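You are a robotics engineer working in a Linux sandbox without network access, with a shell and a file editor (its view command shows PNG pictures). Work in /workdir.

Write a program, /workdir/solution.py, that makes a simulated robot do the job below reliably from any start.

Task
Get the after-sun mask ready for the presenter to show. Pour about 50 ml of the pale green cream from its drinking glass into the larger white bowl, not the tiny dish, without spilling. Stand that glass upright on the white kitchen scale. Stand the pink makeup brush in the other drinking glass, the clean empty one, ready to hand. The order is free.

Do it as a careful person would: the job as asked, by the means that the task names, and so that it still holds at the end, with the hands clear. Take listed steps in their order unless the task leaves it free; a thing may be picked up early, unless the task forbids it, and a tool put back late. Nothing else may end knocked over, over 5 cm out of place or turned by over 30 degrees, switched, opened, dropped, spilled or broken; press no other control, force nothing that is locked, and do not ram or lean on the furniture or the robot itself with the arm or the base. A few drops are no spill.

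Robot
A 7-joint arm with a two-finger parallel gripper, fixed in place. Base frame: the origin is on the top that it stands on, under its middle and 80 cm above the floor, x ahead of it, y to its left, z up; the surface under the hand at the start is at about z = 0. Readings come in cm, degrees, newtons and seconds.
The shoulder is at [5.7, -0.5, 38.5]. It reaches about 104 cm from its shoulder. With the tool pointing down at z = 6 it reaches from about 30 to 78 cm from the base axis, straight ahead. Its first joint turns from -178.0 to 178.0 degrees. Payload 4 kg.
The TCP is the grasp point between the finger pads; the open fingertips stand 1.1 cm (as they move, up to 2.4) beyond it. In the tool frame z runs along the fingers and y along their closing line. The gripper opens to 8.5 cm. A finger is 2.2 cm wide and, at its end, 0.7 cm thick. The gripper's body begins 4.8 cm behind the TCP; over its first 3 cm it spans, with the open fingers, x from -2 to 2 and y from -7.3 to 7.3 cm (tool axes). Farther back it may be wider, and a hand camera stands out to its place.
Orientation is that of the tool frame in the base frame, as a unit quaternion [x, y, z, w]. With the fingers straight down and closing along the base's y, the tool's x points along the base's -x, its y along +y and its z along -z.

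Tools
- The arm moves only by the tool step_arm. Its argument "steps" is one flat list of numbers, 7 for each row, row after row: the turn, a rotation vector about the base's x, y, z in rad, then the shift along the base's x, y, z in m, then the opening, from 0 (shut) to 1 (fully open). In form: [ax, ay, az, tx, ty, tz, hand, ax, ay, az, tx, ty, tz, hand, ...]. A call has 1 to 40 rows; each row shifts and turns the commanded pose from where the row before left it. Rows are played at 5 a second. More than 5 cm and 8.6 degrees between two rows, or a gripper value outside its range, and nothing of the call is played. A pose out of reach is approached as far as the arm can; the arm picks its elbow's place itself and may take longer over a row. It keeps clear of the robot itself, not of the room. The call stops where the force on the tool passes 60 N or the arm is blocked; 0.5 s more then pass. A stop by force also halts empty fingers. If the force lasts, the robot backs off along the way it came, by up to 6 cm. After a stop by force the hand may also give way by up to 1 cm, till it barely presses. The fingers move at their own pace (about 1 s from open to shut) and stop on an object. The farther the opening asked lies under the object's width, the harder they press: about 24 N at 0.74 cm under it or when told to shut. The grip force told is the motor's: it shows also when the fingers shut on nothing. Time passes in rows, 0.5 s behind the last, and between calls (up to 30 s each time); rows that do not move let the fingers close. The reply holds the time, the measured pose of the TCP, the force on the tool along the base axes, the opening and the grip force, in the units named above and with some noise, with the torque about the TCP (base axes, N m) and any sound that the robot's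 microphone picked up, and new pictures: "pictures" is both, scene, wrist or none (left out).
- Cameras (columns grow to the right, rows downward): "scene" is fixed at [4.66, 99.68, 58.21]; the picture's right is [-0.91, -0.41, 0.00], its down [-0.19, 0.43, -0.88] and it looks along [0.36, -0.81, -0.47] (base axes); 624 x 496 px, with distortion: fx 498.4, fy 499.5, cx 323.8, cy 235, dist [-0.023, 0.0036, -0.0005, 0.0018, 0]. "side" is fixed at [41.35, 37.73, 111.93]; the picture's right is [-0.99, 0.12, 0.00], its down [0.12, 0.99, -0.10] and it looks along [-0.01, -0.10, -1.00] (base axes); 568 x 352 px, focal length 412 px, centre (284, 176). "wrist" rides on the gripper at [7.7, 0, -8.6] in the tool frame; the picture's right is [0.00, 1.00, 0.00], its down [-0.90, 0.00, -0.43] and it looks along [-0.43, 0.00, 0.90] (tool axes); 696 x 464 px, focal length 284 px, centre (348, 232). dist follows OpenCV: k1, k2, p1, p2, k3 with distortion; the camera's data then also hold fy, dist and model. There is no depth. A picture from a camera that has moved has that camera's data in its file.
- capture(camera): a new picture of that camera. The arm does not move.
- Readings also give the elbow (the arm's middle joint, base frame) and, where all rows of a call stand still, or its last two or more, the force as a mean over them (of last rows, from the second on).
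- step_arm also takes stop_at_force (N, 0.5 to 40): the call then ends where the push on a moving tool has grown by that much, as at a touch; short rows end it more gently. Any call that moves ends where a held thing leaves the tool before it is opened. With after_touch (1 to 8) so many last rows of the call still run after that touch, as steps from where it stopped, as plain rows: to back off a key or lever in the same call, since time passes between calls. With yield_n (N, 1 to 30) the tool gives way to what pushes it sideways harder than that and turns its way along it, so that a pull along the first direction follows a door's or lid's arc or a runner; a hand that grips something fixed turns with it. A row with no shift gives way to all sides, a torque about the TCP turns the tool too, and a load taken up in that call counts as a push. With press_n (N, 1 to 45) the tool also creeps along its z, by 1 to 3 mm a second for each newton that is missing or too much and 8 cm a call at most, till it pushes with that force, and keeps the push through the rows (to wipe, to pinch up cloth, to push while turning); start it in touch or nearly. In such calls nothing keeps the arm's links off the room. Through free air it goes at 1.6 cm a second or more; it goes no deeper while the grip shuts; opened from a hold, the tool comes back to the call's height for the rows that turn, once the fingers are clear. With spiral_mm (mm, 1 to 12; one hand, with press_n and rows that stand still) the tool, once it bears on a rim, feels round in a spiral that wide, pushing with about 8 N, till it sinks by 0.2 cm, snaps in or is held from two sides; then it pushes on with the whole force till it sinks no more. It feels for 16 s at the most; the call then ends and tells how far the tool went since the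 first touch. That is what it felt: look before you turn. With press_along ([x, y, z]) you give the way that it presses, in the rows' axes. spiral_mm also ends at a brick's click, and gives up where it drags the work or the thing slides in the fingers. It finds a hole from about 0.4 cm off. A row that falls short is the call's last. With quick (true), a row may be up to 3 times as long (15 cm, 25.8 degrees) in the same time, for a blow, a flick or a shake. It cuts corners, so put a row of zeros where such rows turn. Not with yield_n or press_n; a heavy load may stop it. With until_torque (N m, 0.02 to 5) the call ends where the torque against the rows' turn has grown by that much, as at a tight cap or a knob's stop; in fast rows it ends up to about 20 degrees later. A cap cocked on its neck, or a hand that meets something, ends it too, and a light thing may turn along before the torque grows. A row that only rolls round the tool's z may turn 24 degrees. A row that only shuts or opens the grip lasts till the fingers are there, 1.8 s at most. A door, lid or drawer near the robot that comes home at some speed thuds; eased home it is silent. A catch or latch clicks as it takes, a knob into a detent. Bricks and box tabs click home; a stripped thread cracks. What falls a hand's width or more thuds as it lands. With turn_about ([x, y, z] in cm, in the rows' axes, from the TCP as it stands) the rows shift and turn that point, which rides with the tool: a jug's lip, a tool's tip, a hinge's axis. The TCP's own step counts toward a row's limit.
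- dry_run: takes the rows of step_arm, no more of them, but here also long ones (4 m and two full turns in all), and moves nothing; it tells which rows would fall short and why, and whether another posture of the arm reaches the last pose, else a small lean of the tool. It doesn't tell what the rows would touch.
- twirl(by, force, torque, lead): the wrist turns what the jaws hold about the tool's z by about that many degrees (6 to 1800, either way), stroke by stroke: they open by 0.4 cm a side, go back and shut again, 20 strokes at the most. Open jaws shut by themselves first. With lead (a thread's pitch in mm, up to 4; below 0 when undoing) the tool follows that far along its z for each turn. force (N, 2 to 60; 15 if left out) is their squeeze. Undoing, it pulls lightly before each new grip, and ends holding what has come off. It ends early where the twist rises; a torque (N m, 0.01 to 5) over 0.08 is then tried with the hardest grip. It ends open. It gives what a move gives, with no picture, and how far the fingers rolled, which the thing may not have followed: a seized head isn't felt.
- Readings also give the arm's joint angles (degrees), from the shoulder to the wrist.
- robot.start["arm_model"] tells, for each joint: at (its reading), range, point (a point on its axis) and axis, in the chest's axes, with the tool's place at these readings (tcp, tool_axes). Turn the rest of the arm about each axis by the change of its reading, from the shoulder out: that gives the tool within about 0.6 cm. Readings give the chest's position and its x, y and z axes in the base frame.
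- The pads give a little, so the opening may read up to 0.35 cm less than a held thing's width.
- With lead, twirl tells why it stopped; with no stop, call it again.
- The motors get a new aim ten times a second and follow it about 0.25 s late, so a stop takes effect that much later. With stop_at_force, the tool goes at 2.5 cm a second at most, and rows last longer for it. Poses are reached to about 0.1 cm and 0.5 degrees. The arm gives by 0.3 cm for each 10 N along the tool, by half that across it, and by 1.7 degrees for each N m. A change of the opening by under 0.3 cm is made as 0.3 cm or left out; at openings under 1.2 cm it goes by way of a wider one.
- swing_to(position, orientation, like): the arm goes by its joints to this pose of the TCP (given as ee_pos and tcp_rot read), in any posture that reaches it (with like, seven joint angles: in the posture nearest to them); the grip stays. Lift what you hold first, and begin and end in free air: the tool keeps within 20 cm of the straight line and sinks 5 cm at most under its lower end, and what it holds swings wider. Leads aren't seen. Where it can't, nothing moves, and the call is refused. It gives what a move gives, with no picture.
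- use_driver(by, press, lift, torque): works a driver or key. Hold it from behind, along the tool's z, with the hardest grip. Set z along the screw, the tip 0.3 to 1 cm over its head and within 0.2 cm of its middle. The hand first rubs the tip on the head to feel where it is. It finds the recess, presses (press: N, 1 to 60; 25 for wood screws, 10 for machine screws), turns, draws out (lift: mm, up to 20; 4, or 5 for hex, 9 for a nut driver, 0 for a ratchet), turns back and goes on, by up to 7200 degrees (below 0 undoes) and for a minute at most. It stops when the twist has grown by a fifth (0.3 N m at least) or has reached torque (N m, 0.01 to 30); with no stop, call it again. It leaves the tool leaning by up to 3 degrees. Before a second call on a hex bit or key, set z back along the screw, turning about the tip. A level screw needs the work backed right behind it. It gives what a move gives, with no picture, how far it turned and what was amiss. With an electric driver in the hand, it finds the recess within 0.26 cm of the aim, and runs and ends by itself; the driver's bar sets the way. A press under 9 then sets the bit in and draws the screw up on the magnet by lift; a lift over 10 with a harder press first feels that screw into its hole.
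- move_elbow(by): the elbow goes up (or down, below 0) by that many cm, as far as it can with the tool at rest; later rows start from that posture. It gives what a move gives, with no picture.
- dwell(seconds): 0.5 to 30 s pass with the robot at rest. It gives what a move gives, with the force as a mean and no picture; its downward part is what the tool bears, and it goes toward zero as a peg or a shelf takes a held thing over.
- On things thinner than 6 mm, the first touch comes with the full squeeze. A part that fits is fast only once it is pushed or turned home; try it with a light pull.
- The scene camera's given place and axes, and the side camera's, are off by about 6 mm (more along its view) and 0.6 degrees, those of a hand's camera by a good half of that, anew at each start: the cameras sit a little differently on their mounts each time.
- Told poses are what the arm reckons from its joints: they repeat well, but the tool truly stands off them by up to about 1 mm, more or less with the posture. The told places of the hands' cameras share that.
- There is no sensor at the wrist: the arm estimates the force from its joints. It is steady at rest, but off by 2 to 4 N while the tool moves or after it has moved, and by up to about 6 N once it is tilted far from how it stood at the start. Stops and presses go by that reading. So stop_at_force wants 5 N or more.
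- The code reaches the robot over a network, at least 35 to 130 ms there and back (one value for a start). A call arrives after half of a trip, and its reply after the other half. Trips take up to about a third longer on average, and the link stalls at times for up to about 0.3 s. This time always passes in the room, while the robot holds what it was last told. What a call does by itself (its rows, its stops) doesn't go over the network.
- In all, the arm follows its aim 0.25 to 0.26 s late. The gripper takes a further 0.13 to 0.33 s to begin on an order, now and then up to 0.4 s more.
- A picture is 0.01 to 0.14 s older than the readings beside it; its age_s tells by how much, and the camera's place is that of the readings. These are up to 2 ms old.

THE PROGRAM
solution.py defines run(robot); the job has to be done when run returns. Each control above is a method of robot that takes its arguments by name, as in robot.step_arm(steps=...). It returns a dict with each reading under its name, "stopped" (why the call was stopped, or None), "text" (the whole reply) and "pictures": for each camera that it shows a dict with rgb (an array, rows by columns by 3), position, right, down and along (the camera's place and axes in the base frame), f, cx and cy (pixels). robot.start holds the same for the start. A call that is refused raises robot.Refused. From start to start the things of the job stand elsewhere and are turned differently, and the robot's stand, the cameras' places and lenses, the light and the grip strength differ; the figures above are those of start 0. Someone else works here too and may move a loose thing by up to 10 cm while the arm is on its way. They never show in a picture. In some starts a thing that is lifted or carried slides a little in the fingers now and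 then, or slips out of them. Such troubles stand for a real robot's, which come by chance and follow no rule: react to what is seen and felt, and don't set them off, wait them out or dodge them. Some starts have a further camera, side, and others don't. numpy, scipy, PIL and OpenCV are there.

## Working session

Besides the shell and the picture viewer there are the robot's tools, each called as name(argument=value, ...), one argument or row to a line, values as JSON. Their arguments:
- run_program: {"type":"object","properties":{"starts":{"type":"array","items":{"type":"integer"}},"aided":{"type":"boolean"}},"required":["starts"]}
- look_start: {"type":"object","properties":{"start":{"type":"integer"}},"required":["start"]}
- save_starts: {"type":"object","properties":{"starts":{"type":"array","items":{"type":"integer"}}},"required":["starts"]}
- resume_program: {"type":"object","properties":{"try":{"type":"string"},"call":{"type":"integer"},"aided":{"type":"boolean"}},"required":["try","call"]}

Start 0 reads:
time: 0.0
ee_pos: [54.23, 3.48, 31.21]
tcp_rot: [0.0, 1.0, 0.0, 0.0]
contact_force: [0.0, 0.0, 0.0]
moment: [0.0, 0.0, 0.0]
gripper_width: 8.53
grip_force: 0.1
joint angles: [-28.2, 40.1, -57.0, 85.6, 34.4, 73.0, 147.2]
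elbow: [29.19, -13.29, 71.02]
chest position: [0.0, 0.01, 38.47]
chest axes: [[1.0, 0.0002, 0.0], [-0.0002, 1.0, 0.0], [0.0, 0.0, 1.0]]
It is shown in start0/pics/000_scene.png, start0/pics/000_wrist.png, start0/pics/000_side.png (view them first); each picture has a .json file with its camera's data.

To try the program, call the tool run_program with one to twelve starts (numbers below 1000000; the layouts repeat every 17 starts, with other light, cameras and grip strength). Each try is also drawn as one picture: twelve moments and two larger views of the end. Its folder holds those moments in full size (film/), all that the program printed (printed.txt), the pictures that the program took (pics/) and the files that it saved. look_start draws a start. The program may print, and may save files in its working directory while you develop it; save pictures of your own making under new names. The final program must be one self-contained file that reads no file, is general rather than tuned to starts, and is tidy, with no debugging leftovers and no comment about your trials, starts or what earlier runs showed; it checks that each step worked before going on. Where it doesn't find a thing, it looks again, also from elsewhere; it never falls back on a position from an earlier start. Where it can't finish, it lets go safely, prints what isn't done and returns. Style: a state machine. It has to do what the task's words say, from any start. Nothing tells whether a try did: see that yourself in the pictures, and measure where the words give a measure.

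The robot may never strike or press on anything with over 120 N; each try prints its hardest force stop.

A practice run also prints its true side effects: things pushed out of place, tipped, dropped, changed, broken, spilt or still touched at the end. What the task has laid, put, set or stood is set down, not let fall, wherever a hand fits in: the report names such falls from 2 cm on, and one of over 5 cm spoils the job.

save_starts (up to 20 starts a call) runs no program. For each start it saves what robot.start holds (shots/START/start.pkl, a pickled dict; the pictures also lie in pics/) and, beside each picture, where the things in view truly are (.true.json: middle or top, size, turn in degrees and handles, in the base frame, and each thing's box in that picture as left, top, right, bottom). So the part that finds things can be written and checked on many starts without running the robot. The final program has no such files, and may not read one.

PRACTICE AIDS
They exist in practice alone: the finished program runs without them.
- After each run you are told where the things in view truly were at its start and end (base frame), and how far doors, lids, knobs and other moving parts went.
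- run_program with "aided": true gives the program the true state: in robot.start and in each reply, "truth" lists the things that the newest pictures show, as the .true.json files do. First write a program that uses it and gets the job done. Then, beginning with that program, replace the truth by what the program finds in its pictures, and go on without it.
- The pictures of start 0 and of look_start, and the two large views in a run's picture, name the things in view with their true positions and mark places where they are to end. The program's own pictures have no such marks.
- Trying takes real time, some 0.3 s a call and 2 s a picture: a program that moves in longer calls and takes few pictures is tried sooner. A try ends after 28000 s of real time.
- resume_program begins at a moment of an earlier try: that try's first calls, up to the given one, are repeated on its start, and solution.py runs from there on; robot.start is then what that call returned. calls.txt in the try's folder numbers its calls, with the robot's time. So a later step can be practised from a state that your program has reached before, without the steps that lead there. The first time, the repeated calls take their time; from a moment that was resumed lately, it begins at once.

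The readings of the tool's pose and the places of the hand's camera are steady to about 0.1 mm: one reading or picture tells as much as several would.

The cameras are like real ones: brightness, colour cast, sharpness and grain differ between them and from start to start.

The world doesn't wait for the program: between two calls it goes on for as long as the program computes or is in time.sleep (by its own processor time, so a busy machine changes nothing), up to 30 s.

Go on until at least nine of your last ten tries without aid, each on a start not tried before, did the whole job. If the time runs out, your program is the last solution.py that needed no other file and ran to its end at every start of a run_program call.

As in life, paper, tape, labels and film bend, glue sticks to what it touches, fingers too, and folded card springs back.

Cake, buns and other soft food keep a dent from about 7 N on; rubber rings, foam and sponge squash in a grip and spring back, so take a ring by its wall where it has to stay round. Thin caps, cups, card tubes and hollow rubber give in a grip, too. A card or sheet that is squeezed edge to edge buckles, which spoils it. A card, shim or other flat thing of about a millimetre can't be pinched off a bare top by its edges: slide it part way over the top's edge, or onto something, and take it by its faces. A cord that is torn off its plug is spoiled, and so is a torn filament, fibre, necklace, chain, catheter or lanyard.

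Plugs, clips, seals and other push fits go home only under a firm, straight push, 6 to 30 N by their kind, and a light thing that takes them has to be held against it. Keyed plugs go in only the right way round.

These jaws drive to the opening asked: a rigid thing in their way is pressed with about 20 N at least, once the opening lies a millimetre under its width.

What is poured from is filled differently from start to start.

```bash
cd /workdir; ls -laR . | head -50; cat start0/pics/*.json; nproc; free -g; python3 -c "import sys, numpy, scipy, cv2, PIL; print(sys.version, numpy.__version__, scipy.__version__, cv2.__version__, PIL.__version__)"; pip list 2>/dev/null
```

```text
.:
total 16
drwxr-xr-x  4 agent agent 4096 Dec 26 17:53 .
drwxr-xr-x 22 root  root  4096 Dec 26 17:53 ..
drwxr-xr-x  2 agent agent 4096 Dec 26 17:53 pics
drwxr-xr-x  3 agent agent 4096 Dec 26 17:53 start0

./pics:
total 8
drwxr-xr-x 2 agent agent 4096 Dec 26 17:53 .
drwxr-xr-x 4 agent agent 4096 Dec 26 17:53 ..

./start0:
total 12
drwxr-xr-x 3 agent agent 4096 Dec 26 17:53 .
drwxr-xr-x 4 agent agent 4096 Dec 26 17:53 ..
drwxr-xr-x 2 agent agent 4096 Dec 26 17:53 pics

./start0/pics:
total 1348
drwxr-xr-x 2 agent agent   4096 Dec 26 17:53 .
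drwxr-xr-x 3 agent agent   4096 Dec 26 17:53 ..
-rw-r--r-- 1 agent agent    273 Jan  1  1970 000_scene.json
-rw-r--r-- 1 agent agent 463884 Jan  1  1970 000_scene.png
-rw-r--r-- 1 agent agent    195 Jan  1  1970 000_side.json
-rw-r--r-- 1 agent agent 317107 Jan  1  1970 000_side.png
-rw-r--r-- 1 agent agent    190 Jan  1  1970 000_wrist.json
-rw-r--r-- 1 agent agent 571233 Jan  1  1970 000_wrist.png
{"position": [4.66, 99.68, 58.21], "right": [-0.9128, -0.4085, 0.0], "down": [-0.1914, 0.4277, -0.8834], "along": [0.3608, -0.8063, -0.4686], "f": 498.4, "cx": 323.8, "cy": 235.0, "fy": 499.5, "dist": [-0.023, 0.0036, -0.0005, 0.0018, 0], "model": "radial", "age_s": 0.027}{"position": [41.35, 37.73, 111.93], "right": [-0.993, 0.1181, 0.0], "down": [0.1175, 0.9883, -0.0976], "along": [-0.0115, -0.0969, -0.9952], "f": 411.7, "cx": 284.0, "cy": 176.0, "age_s": 0.022}{"position": [46.53, 3.48, 39.8], "right": [-0.001, 1.0, -0.0003], "down": [0.9017, 0.0012, 0.4323], "along": [0.4323, 0.0002, -0.9017], "f": 283.5, "cx": 348.0, "cy": 232.0, "age_s": 0.049}2
               total        used        free      shared  buff/cache   available
Mem:               3           0           3           0           0           3
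Swap:              0           0           0
3.13.15 (main, Aug  5 2026, 12:25:43) [GCC 15.3.0] 2.3.5 1.16.1 4.12.0 12.3.0
```

View /workdir/start0/pics/000_scene.png

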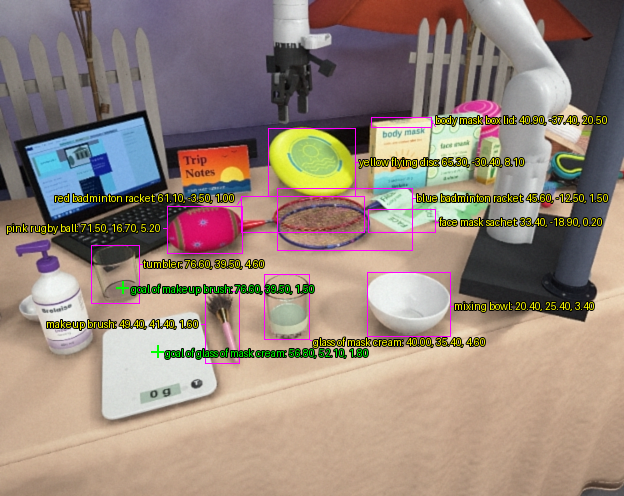

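View /workdir/start0/pics/000_wrist.png

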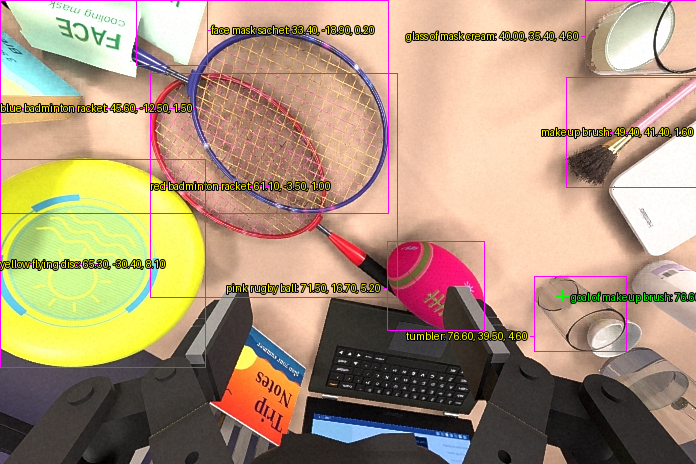

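View /workdir/start0/pics/000_side.png

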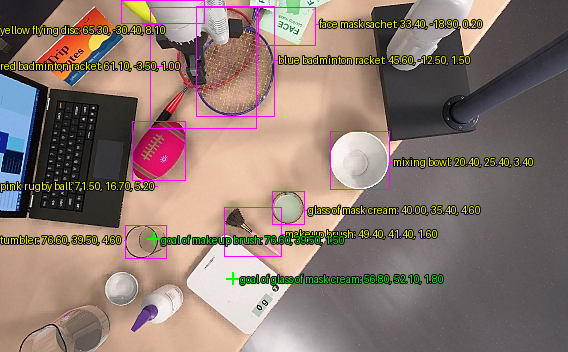

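save_starts(
  starts=[0,1,2,3,4,5,6,7,8,9,10,11,12,13,14,15,16],
)

```text
shots/0: start.pkl, pics/000_scene.true.json, pics/000_wrist.true.json, pics/000_side.true.json
shots/1: start.pkl, pics/000_scene.true.json, pics/000_wrist.true.json, pics/000_side.true.json
shots/2: start.pkl, pics/000_scene.true.json, pics/000_wrist.true.json, pics/000_side.true.json
shots/3: start.pkl, pics/000_scene.true.json, pics/000_wrist.true.json, pics/000_side.true.json
shots/4: start.pkl, pics/000_scene.true.json, pics/000_wrist.true.json, pics/000_side.true.json
shots/5: start.pkl, pics/000_scene.true.json, pics/000_wrist.true.json, pics/000_side.true.json
shots/6: start.pkl, pics/000_scene.true.json, pics/000_wrist.true.json, pics/000_side.true.json
shots/7: start.pkl, pics/000_scene.true.json, pics/000_wrist.true.json, pics/000_side.true.json
shots/8: start.pkl, pics/000_scene.true.json, pics/000_wrist.true.json, pics/000_side.true.json
shots/9: start.pkl, pics/000_scene.true.json, pics/000_wrist.true.json, pics/000_side.true.json
shots/10: start.pkl, pics/000_scene.true.json, pics/000_wrist.true.json, pics/000_side.true.json
shots/11: start.pkl, pics/000_scene.true.json, pics/000_wrist.true.json, pics/000_side.true.json
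shots/12: start.pkl, pics/000_scene.true.json, pics/000_wrist.true.json, pics/000_side.true.json
shots/13: start.pkl, pics/000_scene.true.json, pics/000_wrist.true.json, pics/000_side.true.json
shots/14: start.pkl, pics/000_scene.true.json, pics/000_wrist.true.json, pics/000_side.true.json
shots/15: start.pkl, pics/000_scene.true.json, pics/000_wrist.true.json, pics/000_side.true.json
shots/16: start.pkl, pics/000_scene.true.json, pics/000_wrist.true.json, pics/000_side.true.json
```

```bash
cd /workdir; ls -R shots/0; cat shots/0/pics/000_scene.true.json; echo; cat shots/0/pics/000_side.true.json; echo; python3 -c "
import pickle
s=pickle.load(open('shots/0/start.pkl','rb'))
for k,v in s.items():
    if k=='pictures':
        for c,p in v.items(): print(c,{a:(b if a!='rgb' else b.shape) for a,b in p.items()})
    else: print(k,':',v)
"
```

```text
shots/0:
pics
start.pkl

shots/0/pics:
000_scene.json
000_scene.png
000_scene.true.json
000_side.json
000_side.png
000_side.true.json
000_wrist.json
000_wrist.png
000_wrist.true.json
{"time_s": 0.0, "things": [{"name": "glass of mask cream", "centre": [40.0, 35.4, 4.6], "size": [8.0, 7.8, 9.2], "yaw": 102.0, "tilt": 0, "foot_top_z": [0.0, 9.2], "box": [264, 274, 309, 339]}, {"name": "mixing bowl", "centre": [20.4, 25.4, 3.4], "size": [15.0, 14.8, 6.8], "yaw": -145.0, "tilt": 0, "foot_top_z": [0.0, 6.8], "box": [367, 272, 450, 336]}, {"name": "kitchen scale pan", "top": [56.8, 52.1, 1.8], "size": [14.6, 14.0], "yaw": -135.0}, {"name": "makeup brush", "centre": [49.4, 41.4, 1.6], "size": [17.3, 3.1, 3.1], "yaw": -45.0, "tilt": 0, "foot_top_z": [0.0, 3.1], "box": [205, 291, 239, 363]}, {"name": "tumbler", "centre": [76.6, 39.5, 4.6], "size": [8.0, 7.8, 9.2], "yaw": 104.0, "tilt": 0, "foot_top_z": [0.0, 9.2], "box": [91, 245, 139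, 303]}, {"name": "red badminton racket", "centre": [61.1, -3.5, 1.0], "size": [45.1, 19.5, 2.6], "yaw": -131.0, "tilt": 2, "foot_top_z": [-1.0, 3.0], "box": [241, 196, 364, 232]}, {"name": "pink rugby ball", "centre": [71.5, 16.7, 5.2], "size": [17.6, 10.4, 10.4], "yaw": -132.0, "tilt": 0, "foot_top_z": [0.0, 10.4], "box": [167, 206, 242, 253]}, {"name": "blue badminton racket", "centre": [45.6, -12.5, 1.5], "size": [45.1, 21.3, 2.6], "yaw": 65.0, "tilt": 3, "foot_top_z": [-0.5, 3.4], "box": [277, 188, 412, 250]}, {"name": "yellow flying disc", "centre": [65.3, -30.4, 8.1], "size": [27.5, 27.5, 2.6], "yaw": -121.0, "tilt": 31, "foot_top_z": [-0.1, 16.3], "box": [268, 128, 355, 196]}, {"name": "face mask sachet", "centre": [33.4, -18.9, 0.2], "corners": [[35.0, -28.4, 0.1], [42.5, -16.0, 0.1], [31.7, -9.5, 0.1], [24.3, -21.9, 0.1]], "top_z": 0.6, "box": [368, 209, 435, 232]}, {"name": "body mask box lid", "centre": [40.9, -37.4, 20.5], "handles": [[39.5, -36.0, 20.5]], "moves": "turns", "axis": [0.72, 0.69, 0.0], "pivot": [42.3, -38.9, 20.5], "now": -0.0, "shut_open": [0.0, 170.0], "box": [371, 117, 431, 127]}]}
{"time_s": 0.0, "things": [{"name": "glass of mask cream", "centre": [40.0, 35.4, 4.6], "size": [8.0, 7.8, 9.2], "yaw": 102.0, "tilt": 0, "foot_top_z": [0.0, 9.2], "box": [272, 191, 304, 224]}, {"name": "mixing bowl", "centre": [20.4, 25.4, 3.4], "size": [15.0, 14.8, 6.8], "yaw": -145.0, "tilt": 0, "foot_top_z": [0.0, 6.8], "box": [330, 131, 389, 189]}, {"name": "kitchen scale pan", "top": [56.8, 52.1, 1.8], "size": [14.6, 14.0], "yaw": -135.0}, {"name": "makeup brush", "centre": [49.4, 41.4, 1.6], "size": [17.3, 3.1, 3.1], "yaw": -45.0, "tilt": 0, "foot_top_z": [0.0, 3.1], "box": [224, 207, 281, 256]}, {"name": "tumbler", "centre": [76.6, 39.5, 4.6], "size": [8.0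, 7.8, 9.2], "yaw": 104.0, "tilt": 0, "foot_top_z": [0.0, 9.2], "box": [125, 225, 166, 258]}, {"name": "red badminton racket", "centre": [61.1, -3.5, 1.0], "size": [45.1, 19.5, 2.6], "yaw": -131.0, "tilt": 2, "foot_top_z": [-1.0, 3.0], "box": [150, 7, 256, 128]}, {"name": "pink rugby ball", "centre": [71.5, 16.7, 5.2], "size": [17.6, 10.4, 10.4], "yaw": -132.0, "tilt": 0, "foot_top_z": [0.0, 10.4], "box": [132, 121, 185, 180]}, {"name": "blue badminton racket", "centre": [45.6, -12.5, 1.5], "size": [45.1, 21.3, 2.6], "yaw": 65.0, "tilt": 3, "foot_top_z": [-0.5, 3.4], "box": [196, 6, 274, 116]}, {"name": "yellow flying disc", "centre": [65.3, -30.4, 8.1], "size": [27.5, 27.5, 2.6], "yaw": -121.0, "tilt": 31, "foot_top_z": [-0.1, 16.3], "box": [121, 0, 204, 23]}, {"name": "face mask sachet", "centre": [33.4, -18.9, 0.2], "corners": [[35.0, -28.4, 0.1], [42.5, -16.0, 0.1], [31.7, -9.5, 0.1], [24.3, -21.9, 0.1]], "top_z": 0.6, "box": [258, 7, 315, 45]}, {"name": "body mask box lid", "centre": [40.9, -37.4, 20.5], "handles": [[39.5, -36.0, 20.5]], "moves": "turns", "axis": [0.72, 0.69, 0.0], "pivot": [42.3, -38.9, 20.5], "now": -0.0, "shut_open": [0.0, 170.0]}]}
stopped : None
text : time: 0.0
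ee_pos: [54.23, 3.48, 31.21]
tcp_rot: [0.0, 1.0, 0.0, 0.0]
contact_force: [0.0, 0.0, 0.0]
moment: [0.0, 0.0, 0.0]
gripper_width: 8.53
grip_force: 0.1
joint angles: [-28.2, 40.1, -57.0, 85.6, 34.4, 73.0, 147.2]
elbow: [29.19, -13.29, 71.02]
chest position: [0.0, 0.01, 38.47]
chest axes: [[1.0, 0.0002, 0.0], [-0.0002, 1.0, 0.0], [0.0, 0.0, 1.0]]
time : 0.0
ee_pos : [54.23, 3.48, 31.21]
tcp_rot : [0.0, 1.0, 0.0, 0.0]
contact_force : [0.0, 0.0, 0.0]
moment : [0.0, 0.0, 0.0]
gripper_width : 8.53
grip_force : 0.1
joint angles : [-28.2, 40.1, -57.0, 85.6, 34.4, 73.0, 147.2]
elbow : [29.19, -13.29, 71.02]
chest position : [0.0, 0.01, 38.47]
chest axes : [[1.0, 0.0002, 0.0], [-0.0002, 1.0, 0.0], [0.0, 0.0, 1.0]]
scene {'position': array([ 4.66, 99.68, 58.21]), 'right': array([-0.9128, -0.4085,  0.    ]), 'down': array([-0.1914,  0.4277, -0.8834]), 'along': array([ 0.3608, -0.8063, -0.4686]), 'f': 498.4, 'cx': 323.8, 'cy': 235.0, 'fy': 499.5, 'dist': array([-0.023 ,  0.0036, -0.0005,  0.0018,  0.    ]), 'model': 'radial', 'age_s': 0.027, 'rgb': (496, 624, 3)}
wrist {'position': array([46.53,  3.48, 39.8 ]), 'right': array([-1.e-03,  1.e+00, -3.e-04]), 'down': array([0.9017, 0.0012, 0.4323]), 'along': array([ 4.323e-01,  2.000e-04, -9.017e-01]), 'f': 283.5, 'cx': 348.0, 'cy': 232.0, 'age_s': 0.049, 'rgb': (464, 696, 3)}
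side {'position': array([ 41.35,  37.73, 111.93]), 'right': array([-0.993 ,  0.1181,  0.    ]), 'down': array([ 0.1175,  0.9883, -0.0976]), 'along': array([-0.0115, -0.0969, -0.9952]), 'f': 411.7, 'cx': 284.0, 'cy': 176.0, 'age_s': 0.022, 'rgb': (352, 568, 3)}
arm_model : {'at': [-28.16, 40.12, -56.97, 85.64, 34.39, 73.01, 147.25], 'range': [[-175.0, 175.0], [-126.0, 126.0], [-175.0, 175.0], [2.0, 145.0], [-175.0, 175.0], [-117.0, 117.0], [-175.0, 175.0]], 'point': [[6.0, 0.0, -12.83], [5.75, -0.47, 0.0], [17.4, -7.43, 16.09], [29.15, -13.33, 32.52], [45.72, -2.04, 26.78], [54.23, 3.45, 23.68], [54.22, 3.47, 6.94]], 'axis': [[0.0, 0.0, 1.0], [0.472, 0.8816, 0.0], [-0.5681, 0.3042, -0.7647], [-0.3079, 0.7831, 0.5403], [-0.8041, -0.5177, 0.2921], [-0.5413, 0.8408, 0.0001], [0.0, -0.0001, 1.0]], 'slides': [False, False, False, False, False, False, False], 'tcp': [54.22, 3.47, -7.27], 'tool_axes': [[-1.0, -0.0003, 0.0], [-0.0003, 1.0, 0.0001], [0.0, 0.0001, -1.0]]}
```

```bash
cd /workdir; cat > lay.py <<'E'
import pickle, json, glob, numpy as np, sys
from PIL import Image, ImageDraw
ids=[int(a) for a in sys.argv[1:]] or range(17)
for i in ids:
    s=pickle.load(open(f'shots/{i}/start.pkl','rb'))
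    T={}
    for f in glob.glob(f'shots/{i}/pics/*.true.json'):
        for t in json.load(open(f))['things']: T[t['name']]=t
    print(i, s['ee_pos'], s['tcp_rot'], list(s['pictures']), s['joint angles'])
    for c,p in s['pictures'].items(): print('    ',c,p['position'],p['along'],p['f'],p['rgb'].shape,p.get('dist'))
    for n in ['glass of mask cream','mixing bowl','kitchen scale pan','makeup brush','tumbler']:
        t=T.get(n)
        print('      ',n, t and (t.get('centre',t.get('top')),t['size'],t['yaw']))
    print('      other',[n for n in T if n not in ['glass of mask cream','mixing bowl','kitchen scale pan','makeup brush','tumbler']])
E
python3 lay.py; python3 -c "
from PIL import Image, ImageDraw
for k,g in enumerate([range(0,6),range(6,12),range(12,17)]):
    M=Image.new('RGB',(640*3,500*2))
    for j,i in enumerate(g):
        im=Image.open(f'/workdir/shots/{i}/pics/000_scene.png').convert('RGB'); ImageDraw.Draw(im).text((5,5),str(i),fill='red')
        M.paste(im,(640*(j%3),500*(j//3)))
    M.save(f'/workdir/pics/m_scene{k}.png')
"
```

```text
0 [54.23, 3.48, 31.21] [0.0, 1.0, 0.0, 0.0] ['scene', 'wrist', 'side'] [-28.2, 40.1, -57.0, 85.6, 34.4, 73.0, 147.2]
     scene [ 4.66 99.68 58.21] [ 0.3608 -0.8063 -0.4686] 498.4 (496, 624, 3) [-0.023   0.0036 -0.0005  0.0018  0.    ]
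     wrist [46.53  3.48 39.8 ] [ 4.323e-01  2.000e-04 -9.017e-01] 283.5 (464, 696, 3) None
     side [ 41.35  37.73 111.93] [-0.0115 -0.0969 -0.9952] 411.7 (352, 568, 3) None
       glass of mask cream ([40.0, 35.4, 4.6], [8.0, 7.8, 9.2], 102.0)
       mixing bowl ([20.4, 25.4, 3.4], [15.0, 14.8, 6.8], -145.0)
       kitchen scale pan ([56.8, 52.1, 1.8], [14.6, 14.0], -135.0)
       makeup brush ([49.4, 41.4, 1.6], [17.3, 3.1, 3.1], -45.0)
       tumbler ([76.6, 39.5, 4.6], [8.0, 7.8, 9.2], 104.0)
      other ['red badminton racket', 'pink rugby ball', 'blue badminton racket', 'yellow flying disc', 'face mask sachet', 'body mask box lid']
1 [29.43, 36.01, 36.01] [0.0, 1.0, 0.001, 0.0] ['scene', 'wrist', 'side'] [52.7, 19.1, -5.6, 92.1, 2.0, 68.9, 121.3]
     scene [ 76.37 -44.9   49.14] [-0.5441  0.7779 -0.3143] 650.8 (496, 624, 3) [-0.023   0.0036 -0.0005  0.0018  0.    ]
     wrist [21.72 36.02 44.63] [ 0.4309  0.0012 -0.9024] 283.5 (464, 696, 3) None
     side [ 57.48   9.66 104.17] [-0.3059  0.1882 -0.9333] 483.6 (352, 568, 3) None
       glass of mask cream ([32.6, 11.8, 4.6], [8.0, 7.8, 9.2], -31.0)
       mixing bowl ([20.4, 24.5, 3.4], [15.0, 14.8, 6.8], -46.0)
       kitchen scale pan ([53.2, 48.6, 1.8], [14.6, 14.0], -135.0)
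       makeup brush ([40.9, 38.0, 1.6], [17.3, 3.1, 3.1], 141.0)
       tumbler ([51.5, 27.4, 4.6], [8.0, 7.8, 9.2], 61.0)
      other ['kitchen scale tare button', 'kitchen scale']
2 [13.36, 43.18, 32.95] [0.0, 1.0, 0.0, 0.0] ['scene', 'wrist', 'side'] [75.8, 21.9, -6.1, 94.0, 2.5, 64.2, 97.5]
     scene [ 63.87 -42.22  40.73] [-0.3213  0.9154 -0.2424] 671.6 (496, 624, 3) [-0.023   0.0036 -0.0005  0.0018  0.    ]
     wrist [ 5.67 43.16 41.57] [ 4.302e-01 -4.000e-04 -9.027e-01] 283.5 (464, 696, 3) None
     side [ 38.08  25.33 105.72] [-0.0019  0.094  -0.9956] 409.1 (352, 568, 3) None
       glass of mask cream ([43.6, 20.9, 4.6], [8.0, 7.8, 9.2], -61.0)
       mixing bowl ([34.9, 38.8, 3.4], [15.0, 14.8, 6.8], 131.0)
       kitchen scale pan ([60.3, 55.7, 1.8], [14.6, 14.0], -135.0)
       makeup brush ([52.0, 45.5, 1.6], [17.3, 3.1, 3.1], -52.0)
       tumbler ([64.0, 34.4, 4.6], [8.0, 7.8, 9.2], 88.0)
      other []
3 [13.77, 43.85, 31.05] [0.0, 1.0, 0.0, 0.0] ['scene', 'wrist', 'side'] [74.5, 24.1, -7.5, 94.6, 3.5, 61.6, 97.0]
     scene [ 77.75 -44.79  53.25] [-0.4205  0.827  -0.3732] 490.7 (496, 624, 3) [-0.023   0.0036 -0.0005  0.0018  0.    ]
     wrist [ 5.93 43.88 39.6 ] [ 0.4319  0.0033 -0.9019] 283.5 (464, 696, 3) None
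     side [ 64.72  16.69 109.21] [-0.2662  0.1759 -0.9477] 442.8 (352, 568, 3) None
       glass of mask cream ([34.6, 13.2, 4.6], [8.0, 7.8, 9.2], -4.0)
       mixing bowl ([40.9, 43.0, 3.4], [15.0, 14.8, 6.8], -116.0)
       kitchen scale pan ([63.8, 59.2, 1.8], [14.6, 14.0], -135.0)
       makeup brush ([63.8, 32.8, 1.6], [17.3, 3.1, 3.1], 142.0)
       tumbler ([77.0, 46.6, 4.6], [8.0, 7.8, 9.2], 148.0)
      other []
4 [48.8, 23.96, 40.96] [0.0, 1.0, 0.0, 0.0] ['scene', 'wrist', 'side'] [14.7, 27.4, -24.3, 72.5, 11.1, 82.3, 141.9]
     scene [-21.4   90.2   48.45] [ 0.6591 -0.6848 -0.3109] 506.1 (496, 624, 3) [-0.023   0.0036 -0.0005  0.0018  0.    ]
     wrist [41.09 23.96 49.57] [ 4.309e-01  1.000e-04 -9.024e-01] 283.5 (464, 696, 3) None
     side [ 25.45  39.13 110.5 ] [ 0.1251 -0.1425 -0.9819] 478.7 (352, 568, 3) None
       glass of mask cream ([40.8, 16.3, 4.6], [8.0, 7.8, 9.2], -145.0)
       mixing bowl ([24.1, 25.0, 3.4], [15.0, 14.8, 6.8], 70.0)
       kitchen scale pan ([60.3, 55.7, 1.8], [14.6, 14.0], -135.0)
       makeup brush ([44.4, 44.6, 1.6], [17.3, 3.1, 3.1], 96.0)
       tumbler ([64.8, 36.7, 4.6], [8.0, 7.8, 9.2], 16.0)
      other ['pink rugby ball']
5 [45.9, 8.93, 37.17] [0.0, 1.0, 0.0, 0.001] ['scene', 'wrist', 'side'] [-26.0, 24.7, -55.7, 93.2, 21.2, 73.3, 146.6]
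     scene [ 49.35 -48.09  50.68] [-0.1501  0.9289 -0.3386] 646.1 (496, 624, 3) [-0.023   0.0036 -0.0005  0.0018  0.    ]
     wrist [38.24  8.93 45.77] [ 4.303e-01  3.000e-04 -9.027e-01] 283.5 (464, 696, 3) None
     side [ 11.34  35.08 103.46] [ 0.3558 -0.036  -0.9339] 371.2 (352, 568, 3) None
       glass of mask cream ([39.5, 23.1, 4.6], [8.0, 7.8, 9.2], -32.0)
       mixing bowl ([29.1, 35.4, 3.4], [15.0, 14.8, 6.8], 25.0)
       kitchen scale pan ([56.8, 59.2, 1.8], [14.6, 14.0], -135.0)
       makeup brush ([48.9, 42.9, 1.6], [17.3, 3.1, 3.1], 116.0)
       tumbler ([66.6, 36.6, 4.6], [8.0, 7.8, 9.2], -129.0)
      other ['blue badminton racket', 'red badminton racket', 'body mask box lid', 'pink rugby ball', 'face mask sachet']
6 [45.7, 4.95, 38.41] [0.0, 1.0, 0.0, 0.0] ['scene', 'wrist', 'side'] [-36.6, 25.9, -64.2, 93.0, 23.9, 76.3, 148.9]
     scene [-5.04 93.08 55.71] [ 0.4736 -0.7702 -0.4271] 605.2 (496, 624, 3) [-0.023   0.0036 -0.0005  0.0018  0.    ]
     wrist [38.02  4.91 47.03] [ 0.4297 -0.0023 -0.903 ] 283.5 (464, 696, 3) None
     side [ 31.91  35.18 110.31] [ 0.0505 -0.0915 -0.9945] 483.6 (352, 568, 3) None
       glass of mask cream ([30.2, 10.4, 4.6], [8.0, 7.8, 9.2], -34.0)
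       mixing bowl ([27.8, 27.5, 3.4], [15.0, 14.8, 6.8], -42.0)
       kitchen scale pan ([53.2, 48.6, 1.8], [14.6, 14.0], -135.0)
       makeup brush ([38.0, 35.6, 1.6], [17.3, 3.1, 3.1], 140.0)
       tumbler ([65.7, 31.6, 4.6], [8.0, 7.8, 9.2], 12.0)
      other ['pink rugby ball', 'red badminton racket', 'blue badminton racket']
7 [30.58, 29.18, 36.36] [0.0, 1.0, 0.0, 0.0] ['scene', 'wrist', 'side'] [44.6, 12.9, -6.4, 100.1, 1.6, 67.1, 128.6]
     scene [-6.0000e-02  1.0117e+02  4.8610e+01] [ 0.4939 -0.7977 -0.3459] 663.7 (496, 624, 3) [-0.023   0.0036 -0.0005  0.0018  0.    ]
     wrist [22.9  29.17 44.96] [ 4.303e-01 -5.000e-04 -9.027e-01] 283.5 (464, 696, 3) None
     side [ 66.     7.05 109.99] [-0.2239  0.2066 -0.9524] 483.6 (352, 568, 3) None
       glass of mask cream ([26.4, 11.7, 4.6], [8.0, 7.8, 9.2], -108.0)
       mixing bowl ([39.0, 25.6, 3.4], [15.0, 14.8, 6.8], -71.0)
       kitchen scale pan ([56.8, 52.1, 1.8], [14.6, 14.0], -135.0)
       makeup brush ([50.5, 38.5, 1.6], [17.3, 3.1, 3.1], 150.0)
       tumbler ([65.5, 31.5, 4.6], [8.0, 7.8, 9.2], 178.0)
      other []
8 [54.35, 0.43, 32.03] [0.0, 1.0, 0.0, 0.0] ['scene', 'wrist', 'side'] [-32.2, 40.0, -58.2, 84.8, 34.6, 74.5, 150.7]
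     scene [125.71 -12.    39.72] [-0.8541  0.4829 -0.1933] 671.6 (496, 624, 3) [-0.023   0.0036 -0.0005  0.0018  0.    ]
     wrist [46.67  0.48 40.64] [ 0.43    0.0025 -0.9029] 283.5 (464, 696, 3) None
     side [ 43.48   4.92 107.67] [-0.0932  0.2844 -0.9541] 483.6 (352, 568, 3) None
       glass of mask cream ([48.8, 26.2, 4.6], [8.0, 7.8, 9.2], -135.0)
       mixing bowl ([31.0, 30.3, 3.4], [15.0, 14.8, 6.8], -69.0)
       kitchen scale pan ([60.3, 55.7, 1.8], [14.6, 14.0], -135.0)
       makeup brush ([48.9, 41.7, 1.6], [17.3, 3.1, 3.1], -69.0)
       tumbler ([61.9, 28.0, 4.6], [8.0, 7.8, 9.2], -70.0)
      other ['blue badminton racket', 'red badminton racket', 'yellow flying disc', 'pink rugby ball', 'face mask sachet', 'body mask box']
9 [49.02, 8.66, 37.04] [0.001, 1.0, 0.0, 0.002] ['scene', 'wrist', 'side'] [-22.4, 27.8, -51.8, 88.1, 22.4, 74.8, 147.8]
     scene [-19.36  88.6   50.54] [ 0.6641 -0.6634 -0.3446] 526.7 (496, 624, 3) [-0.023   0.0036 -0.0005  0.0018  0.    ]
     wrist [41.29  8.66 45.65] [ 4.333e-01 -9.000e-04 -9.012e-01] 283.5 (464, 696, 3) None
     side [ 38.81  35.85 112.35] [-0.0435 -0.0656 -0.9969] 306.5 (352, 568, 3) None
       glass of mask cream ([50.8, 31.2, 4.6], [8.0, 7.8, 9.2], -55.0)
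       mixing bowl ([31.6, 17.8, 3.4], [15.0, 14.8, 6.8], 123.0)
       kitchen scale pan ([60.3, 55.7, 1.8], [14.6, 14.0], -135.0)
       makeup brush ([39.7, 43.4, 1.6], [17.3, 3.1, 3.1], -7.0)
       tumbler ([68.2, 32.4, 4.6], [8.0, 7.8, 9.2], -122.0)
      other ['blue badminton racket', 'red badminton racket', 'pink rugby ball']
10 [53.96, -6.47, 35.56] [0.0, 1.0, 0.0, 0.0] ['scene', 'wrist', 'side'] [22.2, 31.4, 49.5, 83.3, -24.0, 76.4, -151.1]
     scene [-6.77 93.06 43.66] [ 0.5678 -0.7676 -0.2974] 547.6 (496, 624, 3) [-0.023   0.0036 -0.0005  0.0018  0.    ]
     wrist [46.27 -6.43 44.15] [ 4.294e-01  4.000e-04 -9.031e-01] 283.5 (464, 696, 3) None
     side [ 40.96  55.94 106.32] [-0.0605 -0.2795 -0.9583] 353.6 (352, 568, 3) None
       glass of mask cream ([37.3, 12.5, 4.6], [8.0, 7.8, 9.2], -133.0)
       mixing bowl ([30.8, 28.9, 3.4], [15.0, 14.8, 6.8], -74.0)
       kitchen scale pan ([56.8, 52.1, 1.8], [14.6, 14.0], -135.0)
       makeup brush ([49.3, 42.9, 1.6], [17.3, 3.1, 3.1], 133.0)
       tumbler ([60.2, 27.5, 4.6], [8.0, 7.8, 9.2], -120.0)
      other ['red badminton racket', 'blue badminton racket', 'body mask box lid', 'yellow flying disc', 'pink rugby ball', 'body mask box', 'face mask sachet']
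11 [17.35, 42.61, 36.61] [0.0, 1.0, 0.0, 0.001] ['scene', 'wrist', 'side'] [70.2, 20.3, -6.7, 89.2, 2.5, 70.6, 102.7]
     scene [112.4   -4.69  51.5 ] [-0.8283  0.4359 -0.352 ] 671.6 (496, 624, 3) [-0.023   0.0036 -0.0005  0.0018  0.    ]
     wrist [ 9.68 42.58 45.21] [ 4.301e-01  1.000e-04 -9.028e-01] 283.5 (464, 696, 3) None
     side [ 27.74  23.66 111.76] [ 0.1247  0.0779 -0.9891] 441.9 (352, 568, 3) None
       glass of mask cream ([31.0, 38.6, 4.6], [8.0, 7.8, 9.2], 97.0)
       mixing bowl ([25.7, 17.6, 3.4], [15.0, 14.8, 6.8], 158.0)
       kitchen scale pan ([53.2, 55.6, 1.8], [14.6, 14.0], -135.0)
       makeup brush ([40.3, 48.2, 1.6], [17.3, 3.1, 3.1], -61.0)
       tumbler ([55.9, 27.9, 4.6], [8.0, 7.8, 9.2], 152.0)
      other []
12 [38.08, 38.81, 33.53] [-0.001, 1.0, 0.0, 0.001] ['scene', 'wrist', 'side'] [50.3, 29.5, 0.0, 80.2, 0.0, 70.2, 129.8]
     scene [-20.15  83.89  43.01] [ 0.6585 -0.7025 -0.2699] 529.9 (496, 624, 3) [-0.023   0.0036 -0.0005  0.0018  0.    ]
     wrist [30.38 38.78 42.15] [ 0.4303  0.001  -0.9027] 283.5 (464, 696, 3) None
     side [ 55.54  23.23 106.65] [-0.2238  0.04   -0.9738] 341.5 (352, 568, 3) None
       glass of mask cream ([35.6, 15.1, 4.6], [8.0, 7.8, 9.2], 131.0)
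       mixing bowl ([23.7, 27.5, 3.4], [15.0, 14.8, 6.8], -139.0)
       kitchen scale pan ([53.2, 48.6, 1.8], [14.6, 14.0], -135.0)
       makeup brush ([49.5, 33.1, 1.6], [17.3, 3.1, 3.1], -39.0)
       tumbler ([68.1, 32.5, 4.6], [8.0, 7.8, 9.2], -87.0)
      other ['kitchen scale tare button', 'kitchen scale', 'after sun lotion pump bottle pump', 'after sun lotion pump bottle']
13 [29.88, 45.36, 30.58] [-0.001, 1.0, 0.0, 0.0] ['scene', 'wrist', 'side'] [56.8, 32.7, -8.7, 81.0, 5.1, 66.7, 113.9]
     scene [ 70.47 -45.54  56.09] [-0.3358  0.8491 -0.4078] 535.4 (496, 624, 3) [-0.023   0.0036 -0.0005  0.0018  0.    ]
     wrist [22.21 45.35 39.2 ] [ 0.4305 -0.001  -0.9026] 283.5 (464, 696, 3) None
     side [ 52.01  17.32 107.21] [-0.0959  0.1198 -0.9881] 453.4 (352, 568, 3) None
       glass of mask cream ([39.2, 13.8, 4.6], [8.0, 7.8, 9.2], -138.0)
       mixing bowl ([30.0, 25.8, 3.4], [15.0, 14.8, 6.8], -47.0)
       kitchen scale pan ([56.8, 52.1, 1.8], [14.6, 14.0], -135.0)
       makeup brush ([44.5, 39.5, 1.6], [17.3, 3.1, 3.1], 136.0)
       tumbler ([75.2, 40.2, 4.6], [8.0, 7.8, 9.2], 42.0)
      other ['kitchen scale tare button', 'kitchen scale']
14 [54.4, -0.15, 31.91] [0.001, 1.0, 0.001, 0.0] ['scene', 'wrist', 'side'] [-33.6, 41.0, -60.0, 84.8, 36.0, 75.0, 150.2]
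     scene [-72.17  62.35  51.64] [ 0.9412 -0.2299 -0.2475] 671.6 (496, 624, 3) [-0.023   0.0036 -0.0005  0.0018  0.    ]
     wrist [46.71 -0.14 40.52] [ 0.4321 -0.0011 -0.9019] 283.5 (464, 696, 3) None
     side [ 21.85  44.95 107.61] [ 0.2225 -0.2685 -0.9372] 483.6 (352, 568, 3) None
       glass of mask cream ([30.0, 17.1, 4.6], [8.0, 7.8, 9.2], -139.0)
       mixing bowl ([33.9, 33.9, 3.4], [15.0, 14.8, 6.8], -135.0)
       kitchen scale pan ([56.8, 52.1, 1.8], [14.6, 14.0], -135.0)
       makeup brush ([52.8, 33.0, 1.6], [17.3, 3.1, 3.1], 126.0)
       tumbler ([67.5, 39.3, 4.6], [8.0, 7.8, 9.2], -86.0)
      other ['red badminton racket', 'blue badminton racket', 'pink rugby ball', 'yellow flying disc', 'body mask box lid', 'face mask sachet']
15 [44.85, 16.94, 34.48] [-0.001, 1.0, 0.0, 0.0] ['scene', 'wrist', 'side'] [-6.9, 25.0, -43.8, 94.1, 18.3, 68.4, 139.0]
     scene [  5.23 105.74  46.61] [ 0.4614 -0.8231 -0.3311] 636.8 (496, 624, 3) [-0.023   0.0036 -0.0005  0.0018  0.    ]
     wrist [37.13 16.92 43.06] [ 0.4299  0.0014 -0.9029] 283.5 (464, 696, 3) None
     side [ 33.46  32.96 108.95] [ 0.1534 -0.0533 -0.9867] 396.6 (352, 568, 3) None
       glass of mask cream ([40.5, 18.6, 4.6], [8.0, 7.8, 9.2], 103.0)
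       mixing bowl ([37.2, 39.3, 3.4], [15.0, 14.8, 6.8], 33.0)
       kitchen scale pan ([60.3, 55.6, 1.8], [14.6, 14.0], -135.0)
       makeup brush ([58.5, 33.7, 1.6], [17.3, 3.1, 3.1], 132.0)
       tumbler ([75.8, 42.3, 4.6], [8.0, 7.8, 9.2], 117.0)
      other ['blue badminton racket', 'pink rugby ball', 'red badminton racket']
16 [30.79, 34.19, 34.09] [0.0, 1.0, 0.0, 0.0] ['scene', 'wrist', 'side'] [50.0, 19.2, -5.2, 95.8, 1.9, 65.1, 124.3]
     scene [116.41  -7.18  56.06] [-0.8261  0.381  -0.4153] 641.0 (496, 624, 3) [-0.023   0.0036 -0.0005  0.0018  0.    ]
     wrist [23.12 34.16 42.69] [ 0.43   -0.0012 -0.9028] 283.5 (464, 696, 3) None
     side [ 48.42  23.29 111.8 ] [-0.1019  0.0293 -0.9944] 483.6 (352, 568, 3) None
       glass of mask cream ([31.7, 12.2, 4.6], [8.0, 7.8, 9.2], -143.0)
       mixing bowl ([39.7, 40.8, 3.4], [15.0, 14.8, 6.8], -146.0)
       kitchen scale pan ([56.8, 52.1, 1.8], [14.6, 14.0], -135.0)
       makeup brush ([55.8, 26.0, 1.6], [17.3, 3.1, 3.1], 161.0)
       tumbler ([63.1, 36.9, 4.6], [8.0, 7.8, 9.2], -132.0)
      other ['kitchen scale tare button']
```

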